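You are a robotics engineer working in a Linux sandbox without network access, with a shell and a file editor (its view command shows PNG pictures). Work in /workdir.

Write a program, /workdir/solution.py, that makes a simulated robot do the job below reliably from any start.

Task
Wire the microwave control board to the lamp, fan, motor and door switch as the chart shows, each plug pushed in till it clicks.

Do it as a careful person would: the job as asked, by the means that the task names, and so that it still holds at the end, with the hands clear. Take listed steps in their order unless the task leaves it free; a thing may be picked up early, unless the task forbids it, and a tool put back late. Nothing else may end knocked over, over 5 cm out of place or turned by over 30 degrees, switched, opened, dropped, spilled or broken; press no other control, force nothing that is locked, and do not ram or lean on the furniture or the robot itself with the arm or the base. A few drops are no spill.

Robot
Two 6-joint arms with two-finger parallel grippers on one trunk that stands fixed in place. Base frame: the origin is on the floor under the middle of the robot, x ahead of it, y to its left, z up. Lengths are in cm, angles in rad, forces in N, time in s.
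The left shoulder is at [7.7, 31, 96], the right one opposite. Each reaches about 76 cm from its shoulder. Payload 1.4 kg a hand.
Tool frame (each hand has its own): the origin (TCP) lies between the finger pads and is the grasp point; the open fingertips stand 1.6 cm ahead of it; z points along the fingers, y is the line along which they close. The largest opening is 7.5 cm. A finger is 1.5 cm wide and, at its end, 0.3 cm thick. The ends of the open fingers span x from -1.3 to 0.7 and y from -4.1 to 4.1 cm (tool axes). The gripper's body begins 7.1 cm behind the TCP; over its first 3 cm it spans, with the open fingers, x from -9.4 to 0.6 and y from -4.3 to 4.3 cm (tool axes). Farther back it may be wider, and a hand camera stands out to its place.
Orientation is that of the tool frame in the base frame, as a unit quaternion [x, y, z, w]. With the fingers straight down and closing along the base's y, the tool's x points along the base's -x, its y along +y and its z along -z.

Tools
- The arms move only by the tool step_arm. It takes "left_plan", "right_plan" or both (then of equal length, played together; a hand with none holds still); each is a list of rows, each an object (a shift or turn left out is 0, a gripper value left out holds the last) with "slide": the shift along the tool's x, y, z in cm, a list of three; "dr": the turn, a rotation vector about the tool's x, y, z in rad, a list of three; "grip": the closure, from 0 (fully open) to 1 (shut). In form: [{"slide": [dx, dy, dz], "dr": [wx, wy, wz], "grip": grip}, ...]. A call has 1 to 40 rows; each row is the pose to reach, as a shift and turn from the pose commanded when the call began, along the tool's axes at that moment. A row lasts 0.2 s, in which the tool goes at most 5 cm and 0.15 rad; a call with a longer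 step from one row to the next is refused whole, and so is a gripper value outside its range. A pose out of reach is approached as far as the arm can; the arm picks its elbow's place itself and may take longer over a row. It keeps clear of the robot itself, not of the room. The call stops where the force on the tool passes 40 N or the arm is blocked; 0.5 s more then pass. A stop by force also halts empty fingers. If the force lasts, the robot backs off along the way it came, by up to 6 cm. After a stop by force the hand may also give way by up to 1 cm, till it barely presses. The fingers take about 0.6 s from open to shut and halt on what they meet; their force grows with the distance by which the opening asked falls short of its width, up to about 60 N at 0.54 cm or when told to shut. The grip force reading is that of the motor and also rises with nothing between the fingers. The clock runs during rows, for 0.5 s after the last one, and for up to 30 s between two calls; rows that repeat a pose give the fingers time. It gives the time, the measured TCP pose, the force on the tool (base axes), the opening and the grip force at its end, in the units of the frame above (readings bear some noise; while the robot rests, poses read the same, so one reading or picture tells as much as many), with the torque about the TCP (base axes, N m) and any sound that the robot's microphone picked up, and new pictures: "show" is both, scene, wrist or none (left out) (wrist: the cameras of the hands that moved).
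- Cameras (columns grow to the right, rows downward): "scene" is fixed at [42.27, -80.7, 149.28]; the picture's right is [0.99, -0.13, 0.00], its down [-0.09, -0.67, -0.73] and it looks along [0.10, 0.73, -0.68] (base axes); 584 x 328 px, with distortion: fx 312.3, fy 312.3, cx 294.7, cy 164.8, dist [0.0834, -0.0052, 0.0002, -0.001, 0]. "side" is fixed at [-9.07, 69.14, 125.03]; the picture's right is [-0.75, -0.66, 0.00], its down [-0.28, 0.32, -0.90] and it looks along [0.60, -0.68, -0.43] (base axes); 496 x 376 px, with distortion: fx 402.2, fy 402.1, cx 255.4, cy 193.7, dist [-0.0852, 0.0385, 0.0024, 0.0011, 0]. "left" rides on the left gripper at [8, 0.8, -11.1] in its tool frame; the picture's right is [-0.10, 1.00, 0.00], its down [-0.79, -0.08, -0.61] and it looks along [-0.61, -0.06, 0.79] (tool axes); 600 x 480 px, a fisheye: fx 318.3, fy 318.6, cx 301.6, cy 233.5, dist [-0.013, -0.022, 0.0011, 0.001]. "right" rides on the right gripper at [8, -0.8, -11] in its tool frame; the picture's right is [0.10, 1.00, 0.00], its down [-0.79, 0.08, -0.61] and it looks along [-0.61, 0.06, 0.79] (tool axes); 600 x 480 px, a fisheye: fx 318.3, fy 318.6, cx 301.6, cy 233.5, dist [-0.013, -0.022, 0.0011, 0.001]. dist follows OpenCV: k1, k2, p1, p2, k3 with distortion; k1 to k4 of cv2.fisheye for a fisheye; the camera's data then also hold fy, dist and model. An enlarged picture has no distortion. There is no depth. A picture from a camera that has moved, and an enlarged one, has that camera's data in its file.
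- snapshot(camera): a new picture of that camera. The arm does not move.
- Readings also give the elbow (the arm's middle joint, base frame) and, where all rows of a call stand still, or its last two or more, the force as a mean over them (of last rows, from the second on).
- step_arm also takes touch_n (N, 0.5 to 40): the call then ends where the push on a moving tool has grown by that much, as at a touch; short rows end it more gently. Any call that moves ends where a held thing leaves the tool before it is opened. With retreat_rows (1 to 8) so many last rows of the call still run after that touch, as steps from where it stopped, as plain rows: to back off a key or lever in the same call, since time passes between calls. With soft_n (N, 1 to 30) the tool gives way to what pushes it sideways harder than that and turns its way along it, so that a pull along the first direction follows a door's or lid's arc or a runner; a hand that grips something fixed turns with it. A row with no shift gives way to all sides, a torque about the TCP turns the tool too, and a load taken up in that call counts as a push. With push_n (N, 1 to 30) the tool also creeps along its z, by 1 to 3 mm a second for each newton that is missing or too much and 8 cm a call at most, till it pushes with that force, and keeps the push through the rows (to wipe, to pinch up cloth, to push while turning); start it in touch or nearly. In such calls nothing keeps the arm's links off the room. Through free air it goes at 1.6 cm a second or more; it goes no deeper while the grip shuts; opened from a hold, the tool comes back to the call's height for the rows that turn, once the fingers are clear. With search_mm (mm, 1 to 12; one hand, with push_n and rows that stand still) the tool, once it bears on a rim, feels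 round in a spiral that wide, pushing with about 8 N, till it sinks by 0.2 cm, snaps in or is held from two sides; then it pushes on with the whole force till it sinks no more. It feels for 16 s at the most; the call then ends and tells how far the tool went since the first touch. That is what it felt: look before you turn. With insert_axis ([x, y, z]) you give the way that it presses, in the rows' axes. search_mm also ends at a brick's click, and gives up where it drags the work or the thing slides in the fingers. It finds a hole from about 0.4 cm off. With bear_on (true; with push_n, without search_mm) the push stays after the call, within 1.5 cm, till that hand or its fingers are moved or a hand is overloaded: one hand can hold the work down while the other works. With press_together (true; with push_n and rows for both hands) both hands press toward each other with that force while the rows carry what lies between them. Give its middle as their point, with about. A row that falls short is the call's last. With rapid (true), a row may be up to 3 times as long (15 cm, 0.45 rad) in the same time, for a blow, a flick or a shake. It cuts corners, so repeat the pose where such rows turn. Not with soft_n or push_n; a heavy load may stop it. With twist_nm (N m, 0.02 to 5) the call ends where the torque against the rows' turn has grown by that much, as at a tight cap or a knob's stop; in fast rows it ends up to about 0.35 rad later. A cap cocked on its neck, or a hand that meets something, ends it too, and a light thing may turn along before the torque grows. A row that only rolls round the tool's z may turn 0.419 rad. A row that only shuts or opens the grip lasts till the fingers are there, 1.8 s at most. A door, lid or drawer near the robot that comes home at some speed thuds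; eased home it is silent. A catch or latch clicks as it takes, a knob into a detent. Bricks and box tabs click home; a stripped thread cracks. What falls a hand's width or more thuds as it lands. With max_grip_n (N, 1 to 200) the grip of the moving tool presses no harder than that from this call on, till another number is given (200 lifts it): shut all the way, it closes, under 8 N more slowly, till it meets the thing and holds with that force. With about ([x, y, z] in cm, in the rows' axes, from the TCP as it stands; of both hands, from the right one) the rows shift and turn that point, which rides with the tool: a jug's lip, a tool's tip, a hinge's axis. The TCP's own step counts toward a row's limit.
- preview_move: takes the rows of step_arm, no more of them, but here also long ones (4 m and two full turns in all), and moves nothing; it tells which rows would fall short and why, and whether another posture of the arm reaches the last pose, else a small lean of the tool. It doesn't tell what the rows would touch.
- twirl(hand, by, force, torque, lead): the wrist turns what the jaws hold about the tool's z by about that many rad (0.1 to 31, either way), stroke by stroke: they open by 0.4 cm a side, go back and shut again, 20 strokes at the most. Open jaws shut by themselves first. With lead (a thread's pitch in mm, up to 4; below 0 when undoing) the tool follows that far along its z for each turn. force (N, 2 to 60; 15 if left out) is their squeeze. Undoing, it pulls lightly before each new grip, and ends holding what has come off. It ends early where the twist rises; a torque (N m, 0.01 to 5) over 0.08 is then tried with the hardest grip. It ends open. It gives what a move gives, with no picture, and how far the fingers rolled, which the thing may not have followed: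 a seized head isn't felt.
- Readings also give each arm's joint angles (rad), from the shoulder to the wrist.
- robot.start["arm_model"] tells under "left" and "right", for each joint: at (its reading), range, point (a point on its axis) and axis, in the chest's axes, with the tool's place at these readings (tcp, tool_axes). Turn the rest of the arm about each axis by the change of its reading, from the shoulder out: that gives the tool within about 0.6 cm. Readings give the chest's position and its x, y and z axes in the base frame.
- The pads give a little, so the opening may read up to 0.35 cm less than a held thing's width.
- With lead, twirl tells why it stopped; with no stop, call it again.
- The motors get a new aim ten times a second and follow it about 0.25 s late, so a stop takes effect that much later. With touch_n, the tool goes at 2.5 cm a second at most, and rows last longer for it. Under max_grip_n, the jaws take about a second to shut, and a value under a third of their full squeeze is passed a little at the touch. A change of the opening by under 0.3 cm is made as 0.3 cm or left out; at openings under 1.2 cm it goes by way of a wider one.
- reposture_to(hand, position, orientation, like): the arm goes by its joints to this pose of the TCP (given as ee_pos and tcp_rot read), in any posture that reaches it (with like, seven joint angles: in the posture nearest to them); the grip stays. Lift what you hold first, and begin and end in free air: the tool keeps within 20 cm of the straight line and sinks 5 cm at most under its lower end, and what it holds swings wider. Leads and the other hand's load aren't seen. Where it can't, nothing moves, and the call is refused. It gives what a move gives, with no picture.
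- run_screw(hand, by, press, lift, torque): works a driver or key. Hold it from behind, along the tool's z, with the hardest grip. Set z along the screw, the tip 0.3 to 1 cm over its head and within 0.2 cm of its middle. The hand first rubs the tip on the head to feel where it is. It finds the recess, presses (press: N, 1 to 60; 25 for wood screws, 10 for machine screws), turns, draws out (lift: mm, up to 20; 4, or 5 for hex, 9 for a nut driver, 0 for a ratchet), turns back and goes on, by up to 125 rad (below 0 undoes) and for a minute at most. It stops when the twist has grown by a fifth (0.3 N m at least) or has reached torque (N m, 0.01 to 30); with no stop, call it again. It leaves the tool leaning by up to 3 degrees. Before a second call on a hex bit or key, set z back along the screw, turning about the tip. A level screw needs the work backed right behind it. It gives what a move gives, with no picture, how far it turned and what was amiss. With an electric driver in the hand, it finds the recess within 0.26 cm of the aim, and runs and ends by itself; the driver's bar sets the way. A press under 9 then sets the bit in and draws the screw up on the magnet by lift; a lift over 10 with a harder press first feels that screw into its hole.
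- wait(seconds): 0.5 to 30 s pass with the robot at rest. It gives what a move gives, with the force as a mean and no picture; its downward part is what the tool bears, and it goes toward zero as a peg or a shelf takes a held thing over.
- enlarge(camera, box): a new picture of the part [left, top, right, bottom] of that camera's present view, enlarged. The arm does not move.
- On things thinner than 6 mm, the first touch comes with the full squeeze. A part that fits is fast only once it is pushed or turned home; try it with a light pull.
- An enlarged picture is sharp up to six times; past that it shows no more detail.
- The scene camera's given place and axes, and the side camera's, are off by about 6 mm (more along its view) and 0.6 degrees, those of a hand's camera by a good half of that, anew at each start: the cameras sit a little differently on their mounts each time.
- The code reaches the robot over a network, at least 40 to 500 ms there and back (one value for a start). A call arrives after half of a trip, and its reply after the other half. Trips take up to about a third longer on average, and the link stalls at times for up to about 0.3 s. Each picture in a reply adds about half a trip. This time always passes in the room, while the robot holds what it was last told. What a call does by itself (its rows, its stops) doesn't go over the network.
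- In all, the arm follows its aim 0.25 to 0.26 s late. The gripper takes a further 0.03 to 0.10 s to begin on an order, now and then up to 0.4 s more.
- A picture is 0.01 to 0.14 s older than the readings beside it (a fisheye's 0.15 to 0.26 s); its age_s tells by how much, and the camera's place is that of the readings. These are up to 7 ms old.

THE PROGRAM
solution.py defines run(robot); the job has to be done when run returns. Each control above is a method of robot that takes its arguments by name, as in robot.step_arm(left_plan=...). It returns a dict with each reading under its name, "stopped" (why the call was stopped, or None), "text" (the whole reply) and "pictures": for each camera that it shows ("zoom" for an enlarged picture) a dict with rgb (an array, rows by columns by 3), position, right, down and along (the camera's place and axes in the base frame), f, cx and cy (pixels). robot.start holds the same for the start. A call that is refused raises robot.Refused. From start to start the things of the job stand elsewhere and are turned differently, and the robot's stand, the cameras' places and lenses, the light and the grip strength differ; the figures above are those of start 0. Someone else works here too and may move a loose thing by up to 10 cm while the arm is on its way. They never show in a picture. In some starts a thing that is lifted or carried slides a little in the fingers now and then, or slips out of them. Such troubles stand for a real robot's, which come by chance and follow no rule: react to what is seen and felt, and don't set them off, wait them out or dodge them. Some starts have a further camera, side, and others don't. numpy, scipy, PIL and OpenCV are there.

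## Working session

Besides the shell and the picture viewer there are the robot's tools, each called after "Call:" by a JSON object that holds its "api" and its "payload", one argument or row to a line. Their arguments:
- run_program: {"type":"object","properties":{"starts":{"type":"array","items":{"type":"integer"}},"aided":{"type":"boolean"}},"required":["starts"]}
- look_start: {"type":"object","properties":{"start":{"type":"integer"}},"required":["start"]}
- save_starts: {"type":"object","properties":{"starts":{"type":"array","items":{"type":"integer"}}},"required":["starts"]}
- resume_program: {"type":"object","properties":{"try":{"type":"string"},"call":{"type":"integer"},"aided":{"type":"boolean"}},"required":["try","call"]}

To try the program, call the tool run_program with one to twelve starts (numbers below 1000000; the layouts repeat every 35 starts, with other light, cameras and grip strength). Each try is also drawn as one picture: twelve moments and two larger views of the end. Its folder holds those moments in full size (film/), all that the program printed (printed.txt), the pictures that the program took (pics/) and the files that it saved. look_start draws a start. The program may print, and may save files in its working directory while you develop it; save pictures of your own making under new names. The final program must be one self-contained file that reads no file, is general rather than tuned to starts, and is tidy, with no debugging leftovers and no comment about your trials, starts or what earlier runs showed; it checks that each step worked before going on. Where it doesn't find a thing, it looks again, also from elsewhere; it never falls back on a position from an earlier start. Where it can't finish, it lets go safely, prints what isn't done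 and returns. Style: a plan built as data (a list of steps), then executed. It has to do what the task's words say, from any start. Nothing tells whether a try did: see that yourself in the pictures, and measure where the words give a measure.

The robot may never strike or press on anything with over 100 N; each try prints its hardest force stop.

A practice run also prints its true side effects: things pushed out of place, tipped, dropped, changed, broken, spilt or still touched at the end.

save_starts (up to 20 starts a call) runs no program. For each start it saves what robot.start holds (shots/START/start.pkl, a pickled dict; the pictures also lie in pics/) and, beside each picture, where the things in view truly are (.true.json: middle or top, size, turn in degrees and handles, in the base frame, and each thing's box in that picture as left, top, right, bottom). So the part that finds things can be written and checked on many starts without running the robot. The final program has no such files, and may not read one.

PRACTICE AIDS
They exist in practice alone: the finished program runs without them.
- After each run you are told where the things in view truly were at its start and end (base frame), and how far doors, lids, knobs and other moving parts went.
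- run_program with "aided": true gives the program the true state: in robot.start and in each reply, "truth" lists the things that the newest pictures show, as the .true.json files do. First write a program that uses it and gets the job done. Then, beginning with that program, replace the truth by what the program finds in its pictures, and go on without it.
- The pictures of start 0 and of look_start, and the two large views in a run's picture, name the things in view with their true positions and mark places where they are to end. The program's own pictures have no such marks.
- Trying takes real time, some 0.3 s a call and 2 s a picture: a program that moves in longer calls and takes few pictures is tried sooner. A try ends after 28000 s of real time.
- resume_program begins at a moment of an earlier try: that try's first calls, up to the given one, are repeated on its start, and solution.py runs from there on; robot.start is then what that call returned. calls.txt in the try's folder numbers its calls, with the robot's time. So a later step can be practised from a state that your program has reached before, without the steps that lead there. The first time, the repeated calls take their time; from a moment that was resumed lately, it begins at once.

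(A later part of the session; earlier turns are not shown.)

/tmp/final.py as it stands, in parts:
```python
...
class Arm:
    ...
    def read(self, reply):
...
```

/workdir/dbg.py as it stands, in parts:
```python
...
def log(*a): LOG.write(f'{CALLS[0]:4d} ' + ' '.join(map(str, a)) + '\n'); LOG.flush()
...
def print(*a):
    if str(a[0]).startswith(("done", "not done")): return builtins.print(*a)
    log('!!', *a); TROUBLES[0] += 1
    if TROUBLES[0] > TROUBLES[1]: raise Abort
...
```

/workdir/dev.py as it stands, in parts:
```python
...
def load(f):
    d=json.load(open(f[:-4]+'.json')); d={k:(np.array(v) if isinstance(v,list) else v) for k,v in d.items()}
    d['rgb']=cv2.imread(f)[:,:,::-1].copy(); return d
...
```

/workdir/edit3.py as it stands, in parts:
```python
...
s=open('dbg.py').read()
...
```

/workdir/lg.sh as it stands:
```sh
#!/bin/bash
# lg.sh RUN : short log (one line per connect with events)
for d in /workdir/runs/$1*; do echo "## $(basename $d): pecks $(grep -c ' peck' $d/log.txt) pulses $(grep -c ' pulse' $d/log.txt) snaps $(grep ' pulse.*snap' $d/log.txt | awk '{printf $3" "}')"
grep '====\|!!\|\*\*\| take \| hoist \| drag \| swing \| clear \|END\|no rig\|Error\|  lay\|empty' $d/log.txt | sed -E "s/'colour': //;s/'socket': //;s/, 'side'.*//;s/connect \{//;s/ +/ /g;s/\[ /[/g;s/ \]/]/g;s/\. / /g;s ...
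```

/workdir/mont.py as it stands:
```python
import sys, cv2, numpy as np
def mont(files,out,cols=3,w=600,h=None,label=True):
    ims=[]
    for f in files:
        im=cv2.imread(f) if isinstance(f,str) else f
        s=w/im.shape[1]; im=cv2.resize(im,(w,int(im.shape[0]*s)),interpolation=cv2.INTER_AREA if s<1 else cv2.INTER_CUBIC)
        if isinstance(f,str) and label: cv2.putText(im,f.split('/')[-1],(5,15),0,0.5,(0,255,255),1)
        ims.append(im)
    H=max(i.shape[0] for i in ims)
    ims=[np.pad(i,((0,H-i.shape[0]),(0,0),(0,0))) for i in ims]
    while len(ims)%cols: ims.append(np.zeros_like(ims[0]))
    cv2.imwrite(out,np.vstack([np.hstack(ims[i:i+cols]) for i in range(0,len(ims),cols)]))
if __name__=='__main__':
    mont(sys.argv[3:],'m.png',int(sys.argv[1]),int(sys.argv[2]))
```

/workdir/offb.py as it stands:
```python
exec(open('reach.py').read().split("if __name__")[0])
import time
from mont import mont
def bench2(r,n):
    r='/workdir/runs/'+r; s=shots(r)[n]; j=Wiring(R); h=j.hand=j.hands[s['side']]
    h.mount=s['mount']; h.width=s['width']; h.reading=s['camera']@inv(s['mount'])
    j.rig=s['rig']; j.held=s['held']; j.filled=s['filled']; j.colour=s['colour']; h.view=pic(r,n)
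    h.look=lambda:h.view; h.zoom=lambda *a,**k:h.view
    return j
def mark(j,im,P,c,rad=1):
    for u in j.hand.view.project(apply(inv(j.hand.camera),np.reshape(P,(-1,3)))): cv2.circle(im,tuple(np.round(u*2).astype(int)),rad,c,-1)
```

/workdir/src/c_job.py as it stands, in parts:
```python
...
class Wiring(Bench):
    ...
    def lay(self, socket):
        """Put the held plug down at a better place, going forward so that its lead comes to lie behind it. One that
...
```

```bash
cd /workdir && for s in 232 225; do ./lg.sh 039_start$s | cut -c1-2500; done
```

```text
## 039_start232: pecks 1 pulses 3 snaps 31 
 | 8 clear [54 -56 -55] [40 -56 -56.2] 39 0.0 | 8 hoist red [59.63 -44.2 -50.3] [-0 -25.2 -0] 10
 88 yellow, 3 | 91 move left(66,25,16;-89,4) (0.52, False) | 111 lay [44 30 1] 62.0 | 137 move left(46,31,121;-8,28) (0.44, True) | 140 !! setback (advance): the plug isnt where it was | 146 move left(48,28,126;-48,-1) (0.44, True) | 179 !! setback (advance): the hand doesnt get down to the plug | 185 move left(47,29,135;-0,-1) (0.52, True) | 194 !! setback (advance): there is no free place for the plug | 200 drag None(48,29,123;1,1) None | 200 drag left [51.07 26.08 130.7] [-3.9 -8 -51.5] to [45.64 27.93 0.9] | 226 insert left(50,27,11;17,43) (0.44, False) | 230 !! setback (advance): the plug isnt where it was | 239 lift left(50,27,11;17,42) (0.44, False) | 248 !! setback (advance): the plug isnt where it was | 260 insert left(48,27,-30;-10,48) (0.44, False) | 268 !! setback (advance): the plug isnt where it was | 277 insert left(48,27,-32;-11,48) (0.52, False) | 286 !! setback (advance): the plug isnt where it was | 292 move left(48,26,-78;41,9) (0.44, False) | 296 !! setback (advance): the plug isnt where it was | 314 insert left(48,27,-36;-13,46) (0.6, False) | 319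 !! setback (advance): the plug isnt where it was | 319 END 518 cpu 73 20:15:10
## 039_start225: pecks 9 pulses 11 snaps 28 25 25 28 25 28 25 25 
 | 5 no rig 0.0 0.22 | 10 clear [42.12 -33.4 -27.7] [40 -42 -22.6] 29 0.0 | 10 hoist red [39.09 -33.84 -48.2] [-0 -8.6 -0] 10 | 25 clear [39.5 -30.35 61] [34 -22 51.7] 37 0.0 | 25 hoist green [38.88 -33.99 98.2] [-0 -8.6 -0] 10 | 40 clear [37.88 -36.79 -21.3] [34 -46 -14] 32 0.0 | 40 hoist red [37.5 -32.51 -50.6] [-0 -8.6 -0] 10 | 55 clear [34.08 -28.15 -107] [34 -26 -107] 51 0.0 | 55 hoist green [33.74 -28.22 -107] [-0 -8.6 -0] 10 | 78 clear [35.25 29.92 59.8] [34 20 70.9] 95 0.0 | 78 hoist yellow [35.01 38.3 15.3] [-0 -8.6 -0] 10
 249 red, 2 | 252 move right(42,-25,-51;-1,-2) (0.44, False) | 265 lay [38 -18 -22.5] 0.0 | 274 move right(38,-17,-7;10,2) (0.44, False) | 302 lay [36 -16 -2.6] 0.0 | 316 move right(35,-16,11;48,2) (0.44, False) | 344 lay [36 -18 -48.6] 0.0 | 353 move right(35,-18,-12;29,2) (0.52, False) | 383 lay [36 -12 17.4] 0.0 | 397 move right(34,-12,34;50,2) (0.44, False) | 427 lay [36 -10 -2.5] 62.0 | 437 move right(34,-10,33;-88,4) (0.44, False) | 452 lay [36 2 43.7] -62.0 | 466 move right(36,1,91;-87,7) (0.44, False) | 477 lay [38 -16 -77.4] 62.0 | 492 move right(42,-15,-78;79,-0) (0.68, True) | 510 lay [36 4 -77] 62.0 | 520 move right(38,6,25;39,-7) (0.6, False) | 532 !! setback (advance): the plug isnt where it was | 540 insert left(36,6,26;35,-1) (0.68, False) | 547 !! setback (advance): the plug isnt where it was | 554 lift right(36,6,25;36,-1) (0.44, False) | 557 !! setback (advance): the plug isnt where it was | 565 lift right(37,5,25;36,2) (0.52, False) | 590 lay [38 8 -2.3] 0.0 | 601 !! step failed (connect): the red plug doesnt get home
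 695 blue, 1 | 699 insert left(61,36,13;0,1) (0.44, False) | 719 !! setback (advance): the plug has slid in the fingers | 720 lay [60 36 -7.2] 0.0 | 738 insert left(59,35,-1;0,1) (0.44, False)
 818 red, 2 | 824 insert left(35,8,35;-0,0) (0.44, False) | 840 !! setback (advance): the plug is not well between the fingers | 841 lay [36 8 -3.9] 0.0 | 853 lift left(35,7,-18;2,5) (0.44, False) | 869 lay [36 6 -27.2] 0.0 | 887 ** step_arm None heard: thud | 892 lift left(31,6,-25;83,1) (0.44, False) | 904 lay [36 6 41.9] 0.0 | 918 insert left(34,5,-8;-6,5) (0.44, False) | 951 END 1347 cpu 76 20:35:15
```

View /workdir/runs/039_start232/film.png

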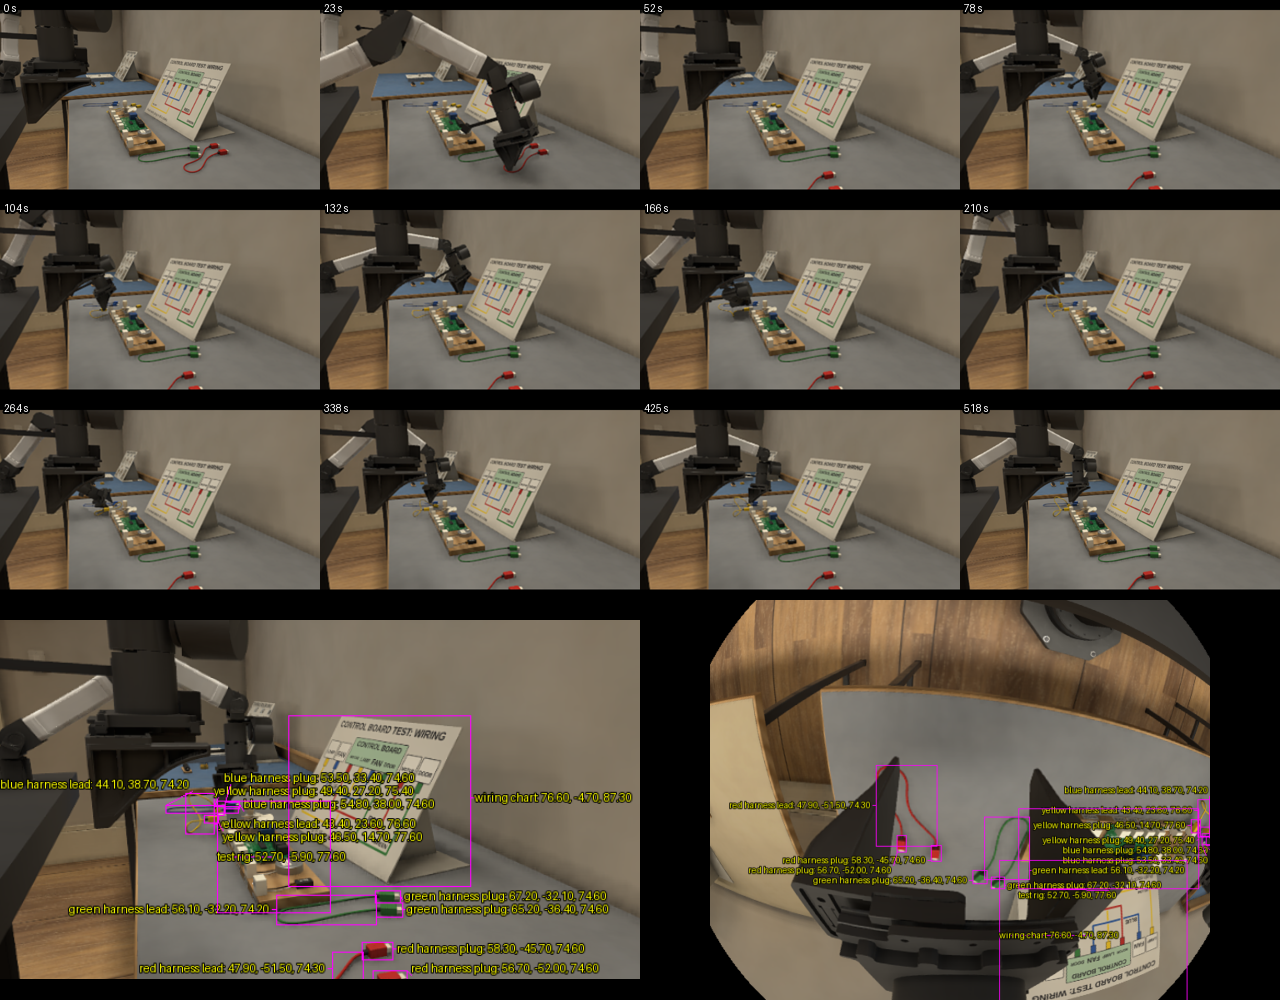

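```bash
cd /workdir && awk '$1>=86 && $1<=320' runs/039_start232/log.txt | cut -c1-150 | grep -v ' rig \| nose ' | head -90; cat pv.py | head -30
```

```text
  88   socket 0 0.83 0.02 painted 1.0 merit 0.78 0.79 
  88 ==== connect {'colour': 'yellow', 'socket': 3, 'side': 'left'} 124 cpu 8 20:07:07
  91   spot [66.16 24.72 74.66] 0.99 [66.19 25.1  74.92 89.4  16.3   9.7 ]
  91  take move left [66.5  25.01 16.6 ] [-89.   4.] (0.52, False)
  99   down 4 [65.89 24.24 16.1 ] [90.  5.] miss [-0.78 -0.56 -2.81  0.1   0.2  -0.6 ] 0.83 4
 106   down 1.2 [65.72 24.35 16.7 ] [-90.   4.] miss [-0.35  0.15 -1.13  0.2   0.2   0.3 ] 0.99 4
 110   down 0 [65.65 24.23 16.7 ] [89.  3.] miss [-0.13 -0.06 -0.16 -0.    0.2   0.  ] 0.95 2
 111   gripped 1.18
 111   lay [44. 30.  1.] 62.0
 120   spot [46.54 30.38 74.66] 0.38 [ 47.03  30.65  75.47  90.3  -32.    17.6 ]
 123   spot [46.7  29.9  74.66] 0.4 [ 47.38  29.66  73.53  26.    17.6  -45.5 ]
 126   spot [45.92 30.2  74.66] 0.36 [ 46.63  30.87  73.61  82.6   47.3  -27.5 ]
 129   spot [46.21 29.66 74.66] 0.21 [46.31 29.78 74.04 92.9  26.8  20.  ]
 132   spot [44.43 30.3  74.66] 0.33 [ 44.09  28.43  76.18 -30.1  -19.5  -84.9 ]
 137   spot [47.3  30.09 74.66] 0.51 [ 47.23  30.6   73.35 -34.4    7.8  120.6 ]
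 137  take move left [ 46.45  31.34 121.6 ] [-8. 28.] (0.44, True)
 140 !! setback (advance): the plug isn't where it was
 146   spot [48.48 28.31 74.66] 0.99 [ 47.85  29.1   75.27 -25.6  -52.2  117.3 ]
 146  take move left [ 48.19  28.97 126.3 ] [-48.  -1.] (0.44, True)
 152   down 4 [ 47.65  28.93 134.8 ] [88. -9.] miss [ 0.36 -0.29 -3.31  0.4  -6.1   5.9 ] 0.57 3
 158   down 1.2 [ 47.72  29.26 126.1 ] [-0. -4.] miss [ 0.46 -0.28 -1.47 -0.3   6.   -6.  ] 0.91 4
 165   down 0 [ 47.59  29.33 128.8 ] [ 0. -4.] miss [ 1.11  0.69 -0.24  1.4  -5.7   1.2 ] 0.91 4
 172   down 0 [ 47.64  29.32 132.3 ] [-0. -4.] miss [ 1.06  0.69 -0.31  0.6  -4.6   1.5 ] 0.9 4
 179   down 0 [ 47.68  29.34 132.6 ] [-0. -3.] miss [ 0.98  0.61 -0.42  0.5  -2.2  -0.9 ] 0.92 4
 179 !! setback (advance): the hand doesn't get down to the plug
 185   spot [48.49 28.99 74.66] 0.99 [ 47.86  29.63  74.81   0.8   -0.8  135.3 ]
 185  take move left [ 47.96  29.66 135.3 ] [-0. -1.] (0.52, True)
 188   down 4 [ 48.04  29.19 133.2 ] [-0. -0.] miss [-0.42  0.29 -3.    0.1   0.2  -2.1 ] 0.99 0
 190   down 1.2 [ 47.89  29.33 132.8 ] [-0. -2.] miss [-0.   -0.18 -1.02 -0.    0.4  -0.6 ] 1.0 0
 193   down 0 [ 47.88  29.63 132.8 ] [ 0. -2.] miss [ 0.22 -0.1   0.03  0.1   0.    0.2 ] 1.0 1
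 194   gripped 1.38
 194 !! setback (advance): there is no free place for the plug
 200   spot [49.18 28.74 74.66] 0.89 [ 48.85  29.35  74.43  -1.     1.8  123.  ]
 200  take drag None [ 48.75  29.47 123.1 ] [1. 1.] None
 200   drag left [ 51.07  26.08 130.7 ] [ -3.9  -8.  -51.5] to [45.64 27.93  0.9 ]
 203   lead 3.5 [ 50.64  25.56 130.7 ]
 205   lead 1.2 [ 50.51  25.42 130.7 ]
 210   pinched -1.1 0.15 [ 0.14 -0.2   0.76] [0.81 0.92 4.19]
 213   dragged 0.1 [ 0.24 -0.28  0.37] [ 4.07 -0.41 -0.88]
 220   spot [50.23 27.53 74.66] 0.39 [ 50.06  27.63  75.14   3.6   35.   -11.1 ]
 223   spot [50.46 27.43 74.66] 0.42 [ 50.07  27.62  75.29   2.1   31.5  -12.1 ]
 226   spot [49.89 27.62 74.66] 0.63 [48.18 27.4  77.68 12.2  43.7   4.4 ]
 226   crowded [50.38 27.65 11.4 ] False
 226  take insert left [50.38 27.65 11.4 ] [17. 43.] (0.44, False)
 227   resync [   1.  -13.   37. -142.   -5.    2.]
 230 !! setback (advance): the plug isn't where it was
 236   spot [48.49 27.06 74.66] 0.15 [  49.06   26.92   75.03   54.8  -100.2  -106.9 ]
 239   spot [49.68 27.48 74.66] 0.61 [48.04 27.42 77.65 12.2  43.5   4.9 ]
 239   crowded [50.2  27.67 11.9 ] False
 239  take lift left [50.2  27.67 11.9 ] [17. 42.] (0.44, False)
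 240   resync [   0.    7.   33. -149.   -7.   -2.]
 248 !! setback (advance): the plug isn't where it was
 254   spot [48.8  27.52 74.66] 0.09 [ 48.65  27.31  73.87 -44.9    1.2  172.7 ]
 257   spot [50.36 26.69 74.66] 0.24 [50.47 27.25 74.7  43.   31.3  77.9 ]
 260   spot [48.64 27.51 74.66] 0.75 [ 49.43  27.87  73.58   3.5   49.6  -24.3 ]
 260  take insert left [ 48.73  27.11 -30.5 ] [-10.  48.] (0.44, False)
 261   resync [  -2.   -8.   22. -148.    3.   -1.]
 268 !! setback (advance): the plug isn't where it was
 274   spot [50.25 26.62 74.66] 0.29 [50.86 26.6  73.84 25.7  42.2  41.8 ]
 277   spot [48.61 27.28 74.66] 0.7 [ 49.51  27.91  73.5    3.2   49.2  -25.6 ]
 277  take insert left [ 48.75  27.09 -32.2 ] [-11.  48.] (0.52, False)
 278   resync [ -3. -12.  24.  -7.   2.   0.]
 286 !! setback (advance): the plug isn't where it was
 292   spot [48.58 27.38 74.66] 0.54 [ 48.3   25.72  75.45  40.2  -20.4  -77.5 ]
 292  take move left [ 48.83  26.28 -78.  ] [41.  9.] (0.44, False)
 296 !! setback (advance): the plug isn't where it was
 302   spot [50.29 27.55 74.66] 0.43 [ 49.98  27.59  75.14   3.1   34.6  -11.4 ]
 305   spot [50.47 27.39 74.66] 0.39 [ 47.85  28.34  77.24 -26.7   11.3  163.5 ]
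 308   spot [49.88 27.39 74.66] 0.36 [51.16 28.37 73.19 63.   39.7  88.2 ]
 311   spot [50.34 27.04 74.66] 0.35 [ 51.04  26.4   73.49 -30.8  -18.2   73.5 ]
 314   spot [48.53 27.27 74.66] 0.63 [ 49.66  28.09  73.19   2.7   48.1  -28.9 ]
 314  take insert left [ 48.7   27.04 -36.2 ] [-13.  46.] (0.6, False)
 319 !! setback (advance): the plug isn't where it was
 319 END {0: 'yellow'} 518 cpu 73 20:15:10
# pv.py RUNDIR COLS W call... : montage of the program's pictures nearest (at or before) these calls; fN = film frame N; dN = debug jpg
exec(open('off.py').read())
from mont import mont
r='/workdir/runs/'+sys.argv[1]; keys=sorted(shots(r)); ims=[]
for a in sys.argv[4:]:
    if a[0]=='f': im=cv2.imread(sorted(glob.glob(r+'/film/*.png'))[int(a[1:])])
    elif a[0]=='d': im=cv2.imread(sorted(glob.glob(f'{r}/d{int(a[1:]):03d}_*.jpg'))[-1])
    else:
        a=max(k for k in keys if k<=int(a)); im=pic(r,a).rgb[:,:,::-1].copy()
    cv2.putText(im,str(a),(5,22),0,0.8,(0,255,255),2); ims.append(im)
mont(ims,'m.png',int(sys.argv[2]),int(sys.argv[3]))
```

```bash
cd /workdir && python3 pv.py 039_start232 4 400 90 119 120 145 146 199 219 220 259 260 304 305
```

```text
(no output)
```

View /workdir/m.png

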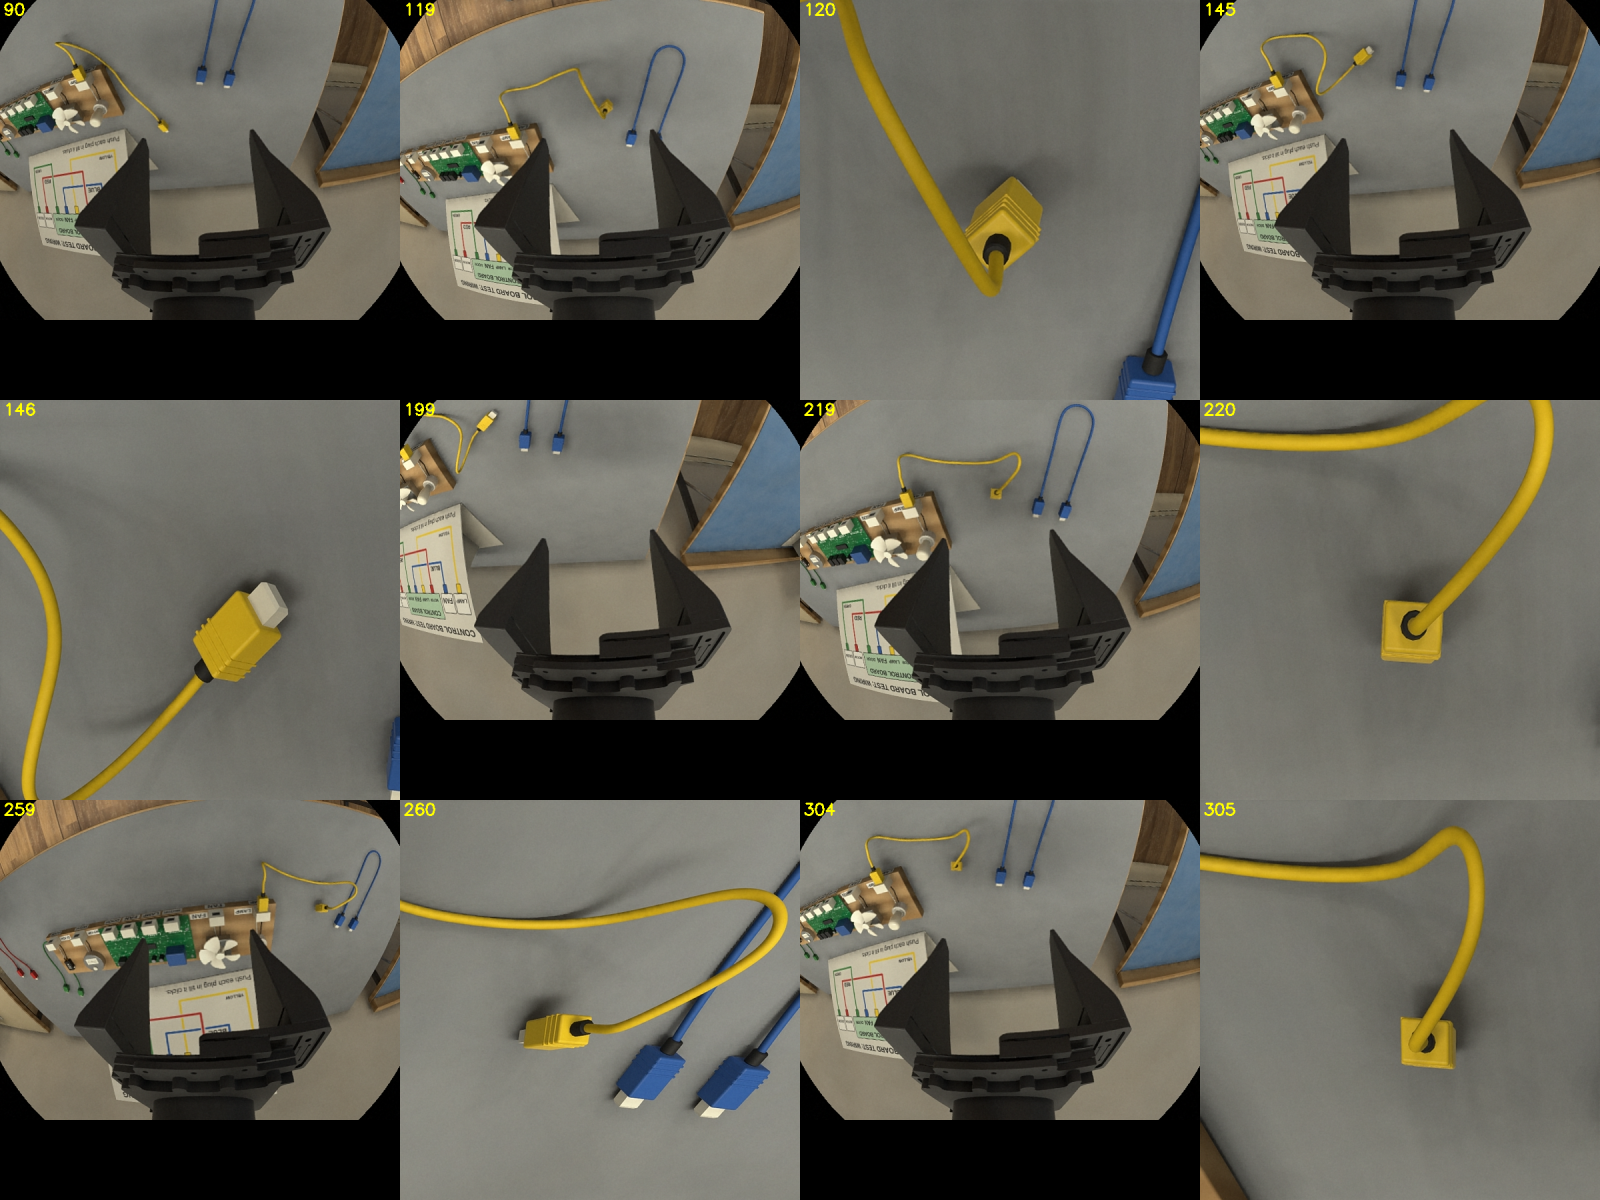

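```bash
cd /workdir && cat > t20.py <<'E'
import glob,re,numpy as np,sys
SOCK=(20.5, 13.0, 5.7, 1.9, -1.9, -5.7, -13.0, -20.5); PART={3:0,4:1,2:6,5:7}
num=lambda s:[float(x) for x in re.findall(r'-?\d+\.?\d*',s)]
rows=[]
for d in sorted(glob.glob('runs/0[34]*_start*')):
    if int(d[5:8])<int(sys.argv[1]): continue
    try: L=open(d+'/log.txt').read().splitlines()
    except: continue
    rig=None;sock=None;take=None;lay=None;first=None
    for l in L:
        if '   rig [' in l: rig=num(l.split('rig')[1].split(']')[0])
        if '==== connect' in l:
            sock=int(re.search(r"'socket': (\d)",l).group(1)); take=lay=first=None
        m=re.search(r' take (\w+) (\w+) \[(.*?)\] \[(.*?)\]',l)
        if m:
            t=(m.group(1),num(m.group(3)),num(m.group(4)))
            def rel(p):
                a=np.radians(rig[2]); k=PART.get(sock,sock); v=np.array(p[:2])-rig[:2]
                return np.round([v@[np.cos(a),np.sin(a)]+6.6,v@[-np.sin(a),np.cos(a)]-SOCK[k],p[2]-rig[2]]).astype(int).tolist()
            if first is None: first=rel(t[1])
            if lay: rows.append((d[5:8]+':'+d.split('start')[1],lay[2],sock in PART,sock,first[1],rel(take[1]),[int(x) for x in take[2]],rel(lay[0]),int(lay[1]),rel(t[1]),[int(x) for x in t[2]]))
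            take=t;lay=None
        m=re.search(r'(\d+)   lay \[(.*?)\] (\S+)',l)
        if m: lay=(num(m.group(2)),float(m.group(3)),m.group(1))
for r in rows:
    if r[2] and r[8]:
        ok=abs(r[10][0])<25 and abs(r[10][1])<15
        print(r[0],r[1],'s',r[3],'y0',r[4],'from',r[5],'to',r[7],'roll','+' if r[8]>0 else '-','toward' if r[8]*r[7][1]>0 else 'away  ','->',r[9],r[10],'OK' if ok else '')
E
python3 t20.py 30 | sed 's/, /,/g' | cut -c1-130
```

```text
035:118 295 s 2 y0 -23 from [-7,21,43] to [-8,17,-20] roll + toward -> [-6,18,-2] [77,2] 
035:118 333 s 2 y0 -23 from [-7,18,-2] to [-9,15,0] roll - away   -> [-9,13,3] [84,2] 
035:118 361 s 2 y0 -23 from [-8,13,2] to [-7,15,-46] roll + toward -> [-7,16,-26] [77,2] 
035:118 388 s 2 y0 -23 from [-6,16,-26] to [-10,20,0] roll - away   -> [-9,19,11] [79,2] 
035:118 413 s 2 y0 -23 from [-9,19,11] to [-10,18,-46] roll + toward -> [-8,19,-42] [89,2] 
035:118 438 s 2 y0 -23 from [-8,19,-41] to [-8,22,-20] roll - away   -> [-8,21,-18] [81,2] 
035:118 472 s 2 y0 -23 from [-8,21,-18] to [-9,12,0] roll + toward -> [-8,13,-32] [84,1] 
035:118 514 s 2 y0 -23 from [-8,11,-28] to [-8,9,50] roll - away   -> [-7,7,-7] [80,2] 
035:118 809 s 2 y0 7 from [-10,11,29] to [-9,11,0] roll - away   -> [-8,9,4] [59,2] 
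035:118 845 s 2 y0 7 from [-8,9,4] to [-10,14,-20] roll + toward -> [-7,16,-12] [72,3] 
035:118 867 s 2 y0 7 from [-7,16,-12] to [-11,22,0] roll - away   -> [-10,20,30] [46,-13] 
035:127 108 s 3 y0 10 from [21,10,16] to [-4,-14,-21] roll + away   -> [-2,-15,-74] [44,-2] 
035:129 188 s 2 y0 -22 from [4,-22,-42] to [-2,-23,0] roll + away   -> [-1,-22,-48] [89,1] 
035:129 205 s 2 y0 -22 from [0,-23,-48] to [-8,8,21] roll - away   -> [-6,8,59] [45,31] 
035:129 248 s 2 y0 -22 from [-5,8,82] to [-8,14,46] roll - away   -> [-7,13,54] [14,30] 
036:146 476 s 5 y0 1 from [-9,0,-18] to [-13,-1,0] roll + away   -> [-10,3,20] [85,1] 
036:146 499 s 5 y0 1 from [-10,4,20] to [-13,-5,20] roll - toward -> [-14,-4,52] [1,0] OK
036:163 199 s 3 y0 10 from [2,10,-18] to [-2,17,0] roll + toward -> [0,15,36] [-89,16] 
036:163 221 s 3 y0 10 from [0,15,37] to [-5,13,1] roll - away   -> [-4,15,24] [28,30] 
036:167 150 s 4 y0 22 from [6,21,48] to [-7,15,0] roll + toward -> [-7,16,22] [-89,-9] 
036:167 174 s 4 y0 22 from [-7,16,22] to [-8,9,-20] roll - away   -> [-8,9,-3] [87,3] 
036:167 195 s 4 y0 22 from [-8,9,-3] to [-11,-7,-46] roll + away   -> [-10,-7,-63] [-11,30] 
037:190 432 s 2 y0 -20 from [-8,-19,22] to [-9,-13,-20] roll + away   -> [-8,-16,-127] [0,25] 
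038:197 198 s 3 y0 10 from [19,10,15] to [1,15,-21] roll + toward -> [2,17,-55] [85,24] 
038:197 218 s 3 y0 10 from [2,17,-55] to [3,17,0] roll - away   -> [4,15,-35] [78,25] 
038:197 248 s 3 y0 10 from [6,16,-35] to [-10,-2,0] roll + away   -> [-8,-3,-78] [89,0] 
038:197 272 s 3 y0 10 from [-8,-2,-78] to [-10,-4,20] roll - toward -> [-8,-7,-19] [89,4] 
038:197 305 s 3 y0 10 from [-9,-7,-19] to [-10,-8,-20] roll + away   -> [-8,-8,-41] [-74,2] 
038:197 341 s 3 y0 10 from [-9,-9,-41] to [-11,10,0] roll - away   -> [-9,9,2] [15,25] 
039:216 374 s 5 y0 -6 from [10,-6,11] to [6,-11,0] roll + away   -> [6,-10,-5] [-75,2] 
039:216 400 s 5 y0 -6 from [8,-9,-5] to [-9,13,0] roll - away   -> [-10,13,48] [-82,-12] 
039:216 423 s 5 y0 -6 from [-9,13,48] to [-11,9,0] roll + toward -> [-12,9,28] [3,38] 
039:225 427 s 2 y0 -20 from [-13,-8,36] to [-12,-5,0] roll + away   -> [-13,-5,36] [-88,4] 
039:225 452 s 2 y0 -20 from [-13,-5,36] to [-13,8,47] roll - away   -> [-12,7,94] [-87,7] 
039:225 477 s 2 y0 -20 from [-12,6,94] to [-10,-11,-75] roll + away   -> [-5,-10,-76] [79,0] 
039:225 510 s 2 y0 -20 from [-5,-10,-76] to [-13,10,-74] roll + toward -> [-11,12,28] [39,-7] 
039:232 111 s 3 y0 10 from [18,9,15] to [-4,15,-1] roll + toward -> [-1,16,120] [-8,28] 
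039:233 205 s 3 y0 11 from [2,11,-14] to [-2,17,0] roll + toward -> [-1,15,20] [-89,16] 
039:233 225 s 3 y0 11 from [-1,15,20] to [-6,13,0] roll - away   -> [-4,15,28] [20,31] 
```

```bash
cd /workdir && cat > t21.py <<'E'
import glob,re,numpy as np,sys,pickle,cv2
SOCK=(20.5, 13.0, 5.7, 1.9, -1.9, -5.7, -13.0, -20.5); PART={3:0,4:1,2:6,5:7}
num=lambda s:[float(x) for x in re.findall(r'-?\d+\.?\d*',s)]
rows=[]
for d in sorted(glob.glob('runs/0[2-9]*_start*')):
    if int(d[5:8])<int(sys.argv[1]): continue
    try: L=open(d+'/log.txt').read().splitlines()
    except: continue
    rig=None;sock=None;hand={};spots=[];lay=None;n=0
    for l in L:
        if '   rig [' in l: rig=num(l.split('rig')[1].split(']')[0])
        if '==== connect' in l:
            m=re.search(r"'socket': (\d)",l)
            if not m: continue
            sock=int(m.group(1)); lay=None; spots=[]; n=0
        if '   spot [' in l: spots.append(num(l.split('spot')[1].split(']')[0]))
        m=re.search(r'(\d+)  take (\w+) (\w+) \[(.*?)\] \[(.*?)\]',l)
        if m and sock is not None:
            p,t=num(m.group(4)),num(m.group(5))
            if sock not in PART:
                o=[s for s in spots if np.hypot(s[0]-p[0],s[1]-p[1])>1.8]
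                a=np.radians(p[2]); hand[sock]=int(np.sign((np.array(o[0][:2])-p[:2])@[-np.sin(a),np.cos(a)])) if o else 0
            else:
                def rel(p):
                    a=np.radians(rig[2]); k=PART[sock]; v=np.array(p[:2])-rig[:2]
                    return np.round([v@[np.cos(a),np.sin(a)]+6.6,v@[-np.sin(a),np.cos(a)]-SOCK[k],p[2]-rig[2]]).astype(int).tolist()
                rows.append(dict(run=d[5:8]+':'+d.split('start')[1],call=int(m.group(1)),sock=sock,h=hand.get(PART[sock],0),n=n,at=rel(p),tilt=t,lay=lay and rel(lay[0]),roll=lay and lay[1]))
            n+=1; spots=[]; lay=None
        m=re.search(r'(\d+)   lay \[(.*?)\] (\S+)',l)
        if m: lay=(num(m.group(2)),float(m.group(3)))
pickle.dump(rows,open('second.pkl','wb'))
S=16; ims=[]
for sel in (lambda r:r['n']==0, lambda r:r['n']>0):
    im=np.full((46*S,56*S,3),255,np.uint8); P=lambda x,y:(int((28-y)*S),int((26-x)*S))
    for g in range(-20,21,10): cv2.line(im,P(-20,g),P(26,g),(220,220,220)); cv2.line(im,P(g,-28),P(g,28),(220,220,220))
    cv2.arrowedLine(im,P(-2,0),P(2,0),(0,0,0),3)
    for r in rows:
        if not sel(r) or not r['h']: continue
        x,y,a=r['at']; y*=r['h']; a=np.radians(a*r['h']); x+=np.random.rand()*.6-.3; y+=np.random.rand()*.6-.3
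        ro,sl=abs(r['tilt'][0]),abs(r['tilt'][1])
        col=(0,0,255) if ro>50 else (0,160,255) if ro>15 or sl>12 else (0,160,0)
        cv2.arrowedLine(im,P(x-np.cos(a),y-np.sin(a)),P(x+np.cos(a),y+np.sin(a)),col,2,cv2.LINE_AA,tipLength=.3)
    ims.append(im)
cv2.imwrite('m.png',np.hstack(ims))
f=[r for r in rows if r['n']==0]; print(len(f),'side',sum(abs(r['tilt'][0])>50 for r in f),'unknown hand',sum(r['h']==0 for r in f))
E
python3 t21.py 28
```

```text
273 side 15 unknown hand 9
```

View /workdir/m.png

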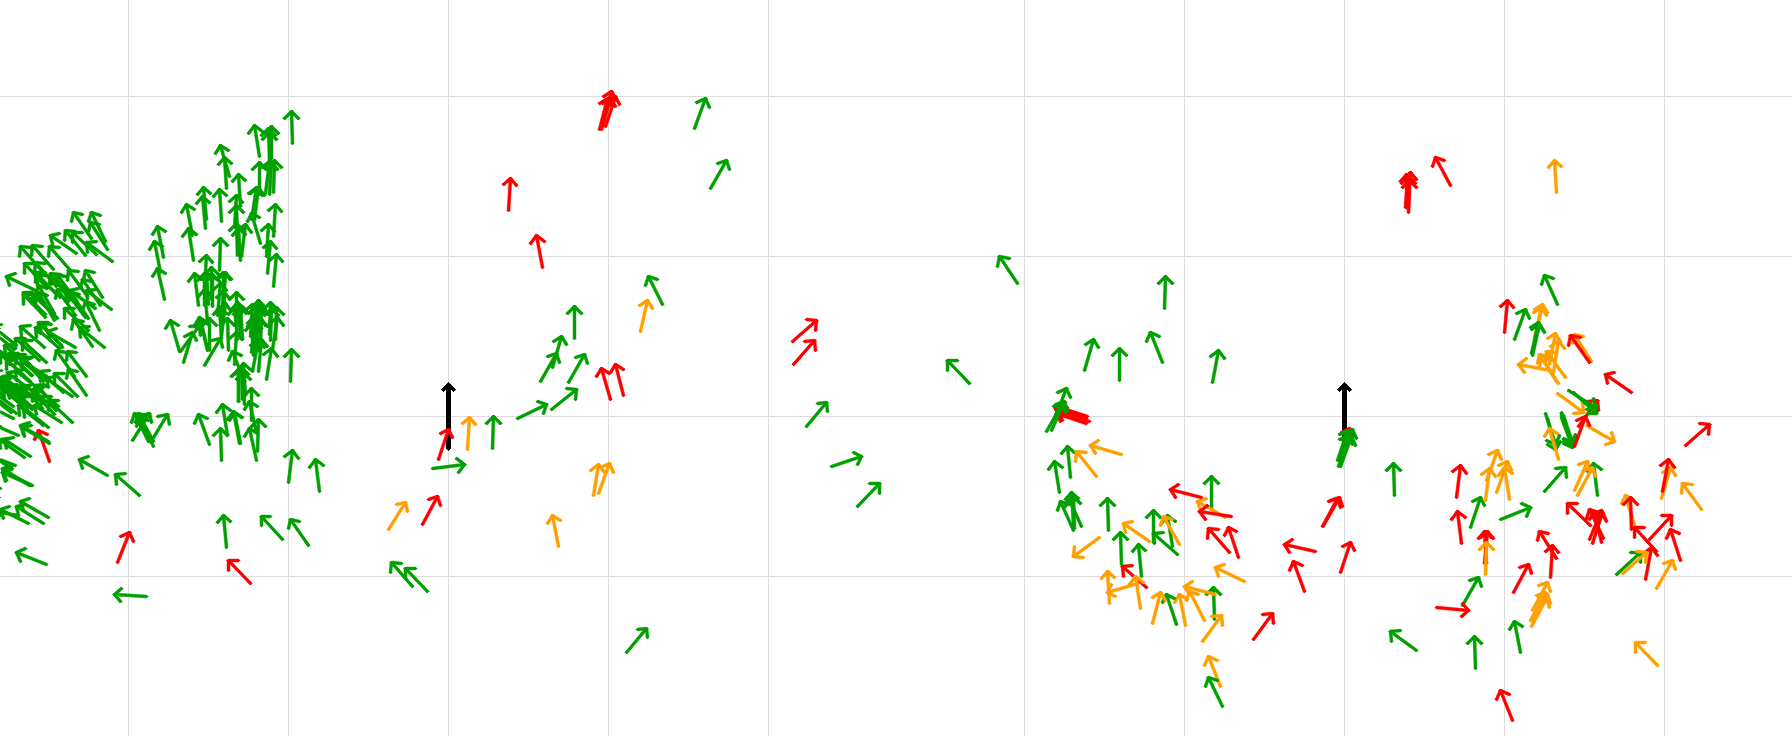

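```bash
cd /workdir && python3 - <<'E'
import pickle
rows=pickle.load(open('second.pkl','rb'))
N=lambda p,h:[p[0],p[1]*h,p[2]*h]
print('plain lays (normalised, + = own side)')
out=[]
for i,r in enumerate(rows):
    if r['lay'] and not r['roll'] and r['h']:
        p=rows[i-1]
        out.append((N(r['lay'],r['h'])[1],f"{r['run']} s{r['sock']} n{r['n']} {N(p['at'],r['h'])} to {N(r['lay'],r['h'])} -> {N(r['at'],r['h'])} {int(r['tilt'][0]*r['h'])},{int(r['tilt'][1])}".replace(', ',',')))
for _,l in sorted(out): print(l)
print('first seen, crossed or on side')
print(' | '.join(f"{r['run']}(L{int(r['run'][4:])%35}) s{r['sock']} {N(r['at'],r['h'])} {int(r['tilt'][0])}".replace(', ',',') for r in rows if r['n']==0 and r['h'] and int(r['run'][:3])>=36 and (r['at'][1]*r['h']<3 or abs(r['tilt'][0])>50)))
E
```

```text
plain lays (normalised, + = own side)
029:85 s2 n5 [-5,-22,36] to [-4,-21,-46] -> [-4,-20,-16] 38,9
035:118 s2 n2 [-6,17,3] to [-6,-21,4] -> [-7,-20,-43] 89,2
029:73 s3 n1 [6,22,27] to [-10,-19,0] -> [-9,-18,-48] 0,1
029:85 s2 n2 [-15,-19,44] to [-6,-19,-3] -> [-6,-18,17] 35,8
035:119 s2 n1 [-5,29,66] to [-9,-18,-7] -> [-9,-18,-48] 34,1
029:85 s2 n3 [-6,-18,17] to [-6,-15,20] -> [-6,-15,46] 56,13
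029:97 s3 n1 [15,12,0] to [-5,-14,0] -> [-4,-13,-42] 0,1
029:97 s4 n1 [15,-17,-31] to [-5,-13,0] -> [-1,-13,-166] 0,-1
039:233 s3 n3 [-4,-15,-28] to [-2,-13,19] -> [-2,-13,18] -47,1
039:225 s2 n1 [-14,-12,-39] to [-13,-12,-3] -> [-14,-11,11] -2,5
039:235 s3 n1 [3,-6,-30] to [6,-11,0] -> [6,-11,-20] 0,0
039:225 s2 n2 [-14,-11,11] to [-13,-10,23] -> [-18,-10,22] -83,1
039:225 s2 n3 [-18,-10,22] to [-13,-9,-49] -> [-15,-8,1] 6,5
029:83 s2 n1 [19,-16,-20] to [-4,-8,1] -> [-4,-7,-8] 89,1
029:94 s3 n2 [-6,-8,-19] to [-6,-7,0] -> [-6,-11,-68] -1,-10
037:180 s2 n2 [-12,8,2] to [-16,7,20] -> [-16,8,21] -20,5
039:225 s2 n4 [-11,13,10] to [-12,7,-20] -> [-13,8,-37] -50,2
037:180 s2 n1 [-3,28,60] to [-12,8,0] -> [-12,8,2] -15,3
029:85 s5 n1 [4,15,-30] to [3,9,0] -> [3,8,-11] 0,2
037:190 s2 n3 [-11,14,107] to [-11,9,46] -> [-11,9,76] 2,20
038:196 s2 n2 [-11,15,3] to [-12,10,20] -> [-12,10,12] -25,1
038:203 s2 n1 [-11,20,86] to [-12,10,-1] -> [-12,11,19] -13,1
038:203 s5 n1 [-10,13,44] to [-8,11,-1] -> [-7,11,10] 0,0
038:205 s2 n1 [1,26,90] to [-8,11,20] -> [-7,11,29] 0,22
038:205 s2 n2 [-7,11,29] to [-7,11,46] -> [-8,11,50] 1,2
039:225 s2 n2 [-9,13,5] to [-11,11,0] -> [-12,12,-14] -48,2
036:154 s5 n1 [6,11,-2] to [6,12,0] -> [4,12,21] 1,-10
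036:164 s3 n2 [4,16,-16] to [8,12,0] -> [8,11,-3] 0,1
038:195 s2 n1 [3,26,48] to [-7,12,0] -> [-7,12,-1] 0,1
037:190 s2 n2 [-8,16,127] to [-11,13,74] -> [-11,14,107] 1,14
039:225 s2 n1 [-4,20,49] to [-9,13,20] -> [-9,13,5] -10,2
039:225 s2 n3 [-12,12,-14] to [-11,13,46] -> [-11,13,10] -29,2
037:192 s2 n1 [4,28,53] to [-8,14,0] -> [-8,14,1] 0,2
038:196 s2 n1 [2,24,56] to [-11,14,0] -> [-11,15,3] -30,2
036:153 s2 n1 [7,24,35] to [-6,15,0] -> [-6,15,1] 0,3
037:190 s5 n4 [1,18,-23] to [3,15,0] -> [3,14,0] 1,0
037:179 s4 n1 [11,22,31] to [-3,16,21] -> [-3,16,38] 0,25
035:118 s2 n1 [7,23,34] to [-6,17,0] -> [-6,17,3] 1,3
035:132 s4 n1 [5,25,48] to [-7,17,20] -> [-6,17,24] 0,1
039:223 s2 n1 [8,24,37] to [-6,17,-1] -> [-6,17,2] 1,3
039:226 s4 n1 [10,26,41] to [-4,17,0] -> [-4,18,9] 1,1
039:237 s4 n1 [5,26,49] to [-7,17,20] -> [-6,17,24] 0,1
036:156 s4 n1 [9,26,43] to [-4,18,1] -> [-3,17,5] 1,2
037:179 s3 n1 [9,25,40] to [9,22,0] -> [9,21,34] 1,0
036:154 s4 n1 [2,27,53] to [2,24,0] -> [3,24,44] 0,-1
first seen, crossed or on side
036:146(L6) s5 [-6,1,-28] 90 | 036:156(L16) s5 [-10,2,44] 0 | 036:163(L23) s3 [2,-10,17] -89 | 036:164(L24) s4 [-4,-9,-9] -45 | 036:166(L26) s5 [-3,-25,-73] 0 | 036:167(L27) s4 [5,-22,-48] -89 | 037:186(L11) s3 [3,-8,-29] 0 | 037:190(L15) s2 [-8,20,-22] 89 | 037:190(L15) s3 [-1,-3,-2] 0 | 038:193(L18) s2 [8,-13,26] 0 | 038:197(L22) s3 [19,-10,-16] -89 | 038:203(L28) s5 [-10,13,44] 59 | 038:209(L34) s2 [0,-23,-40] 0 | 039:216(L6) s5 [10,-6,12] -89 | 039:224(L14) s2 [-5,-26,-44] -1 | 039:225(L15) s2 [-14,-12,-39] 0 | 039:232(L22) s3 [19,-10,-16] -89 | 039:233(L23) s3 [2,-11,14] -89 | 039:234(L24) s3 [6,-8,-1] 1 | 039:235(L25) s3 [3,-6,-30] 1
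```

```bash
cd /workdir && cat off.py | head -40; cat t13.py | head -24; ls runs/039_start225/state* | tr '\n' ' '; python3 pv.py 039_start225 4 400 251 273 315 352 396 436 519 600 823 886 917 950
```

```text
# offline helpers
import pickle, json, glob, re, sys, os
src=''.join(open(f).read() for f in sorted(glob.glob('/workdir/src/[a-d]_*.py')))
exec('\n'.join(l for l in src.split('\n') if not l.endswith('#D')))
np.set_printoptions(suppress=True,precision=2,linewidth=200,legacy='1.25')
def show(T): return np.r_[T[:3,3],np.degrees(rotvec(T[:3,:3])).round(1)]
def flat(T): return np.r_[T[:2, 3], np.degrees(heading(T)).round(1)]
def rundir(r): return glob.glob(f'/workdir/runs/{r:03d}_*')[0] if isinstance(r,int) else r
def pic(r,n,grey=None):
    files=sorted([f for f in glob.glob(f'{rundir(r)}/pics/*.png') if not os.path.basename(f).startswith('000')],key=lambda f:int(os.path.basename(f).split('_')[0]))
    keys=sorted(shots(r)); hands=[f for f in files if '_scene' not in f and not ('_zoom' in f and norm(np.subtract(json.load(open(f[:-4]+'.json'))['position'],json.load(open(rundir(r)+'/pics/000_scene.json'))['position']))<1)]
    f=hands[keys.index(n)+len(hands)-len(keys)]
    d=json.load(open(f[:-4]+'.json')); d['rgb']=cv2.imread(f)[:,:,::-1].copy()
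    return View(d,grey)
import functools
@functools.cache
def shots(r): return pickle.load(open(rundir(r)+'/shots.pkl','rb'))
def bench(r,n,S=None):
    s=(S or shots(r))[n]; j=Wiring.__new__(Wiring); h=Hand.__new__(Hand)
    h.side=s['side']; h.sign=1 if s['side']=='left' else -1; h.mount=s['mount']; h.width=s['width']; h.tilt=np.zeros(3); h.rise=0.; h.points=np.array([[7.7,31*h.sign,96]]); h.reading=s['camera']@inv(s['mount'])
    j.hand=h; j.rig=s['rig']; j.held=s['held']; j.filled=s.get('filled',s.get('seated')); j.colour=s['colour']
    v=pic(r,n); 
    if v.lens is None: v=pic(r,n,s['grey'])
    h.view=v
    return j,v
def draw(view,items,hidden=None):
    im=view.rgb[:,:,::-1].copy()
    for k,(model,T) in enumerate(items):
        for u in view.project(apply(T,model.outline(T,hidden if k==0 else None,view)[0])):
            cv2.circle(im,tuple(np.round(u).astype(int)),1,(255,0,255) if k==0 else (255,255,0),-1)
    return im
# offline dry run of untangle's / bring's choices on saved overview pictures: RUN:call:colour:lift[:homecall]
exec(open("offb.py").read())
def log(*a): print('   ',*a)
Wiring.use=lambda s,h:setattr(s,'hand',h)
ims=[]
for a in sys.argv[1:]:
    r,n,col,lift,*home=a.split(':'); j=bench2(r,int(n)); j.see_bench(); j.colour=col
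    rig=shots('/workdir/runs/'+r)[int(home[0])]['rig'] if home else j.rig
    im=cv2.resize(j.hand.view.rgb[:,:,::-1],None,fx=2,fy=2)
    t=time.time()
    print('##',a,flat(rig),j.ends(col)[:,:2].round().tolist(),'handy',j.handy(col),'in',j.lies_in(col,rig))
    stretch,grasp,way=j.pinch_for(j.stretches_from(j.ends(col)),LEAD/2,lambda s,g,_:j.clear_way(s,g,int(lift),rig))
    print(flat(stretch),show(grasp@inv(pinch(0)))[3:],[flat(T).round().tolist() for T in way],round(time.time()-t,1))
    W=np.array([T[:3,3] for T in way]); W=np.concatenate([np.linspace(a,b,6) for a,b in zip(W,W[1:])])
    tr=trailed(j.ends(col).mean(axis=0)[:2],W,17.2)
    mark(j,im,W*(1,1,0)+(0,0,74),(255,0,255),3); mark(j,im,tr,(255,255,0),3); mark(j,im,stretch[:3,3],(0,0,0),5); mark(j,im,np.linspace(W[-1],tr[-1],30),(255,255,255),2)
    mark(j,im,apply(rig,block(both(5.74),both(END),(0,0))),(0,0,255),5)
    ims.append(im[0:560,150:1050])
mont(ims,'m.png',3,560)
runs/039_start225/state_096_connect.pkl runs/039_start225/state_140_connect.pkl runs/039_start225/state_199_connect.pkl runs/039_start225/state_249_connect.pkl runs/039_start225/state_604_connect.pkl runs/039_start225/state_651_connect.pkl runs/039_start225/state_695_connect.pkl runs/039_start225/state_775_connect.pkl runs/039_start225/state_812_connect.pkl runs/039_start225/state_815_connect.pkl runs/039_start225/state_818_connect.pkl 
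```

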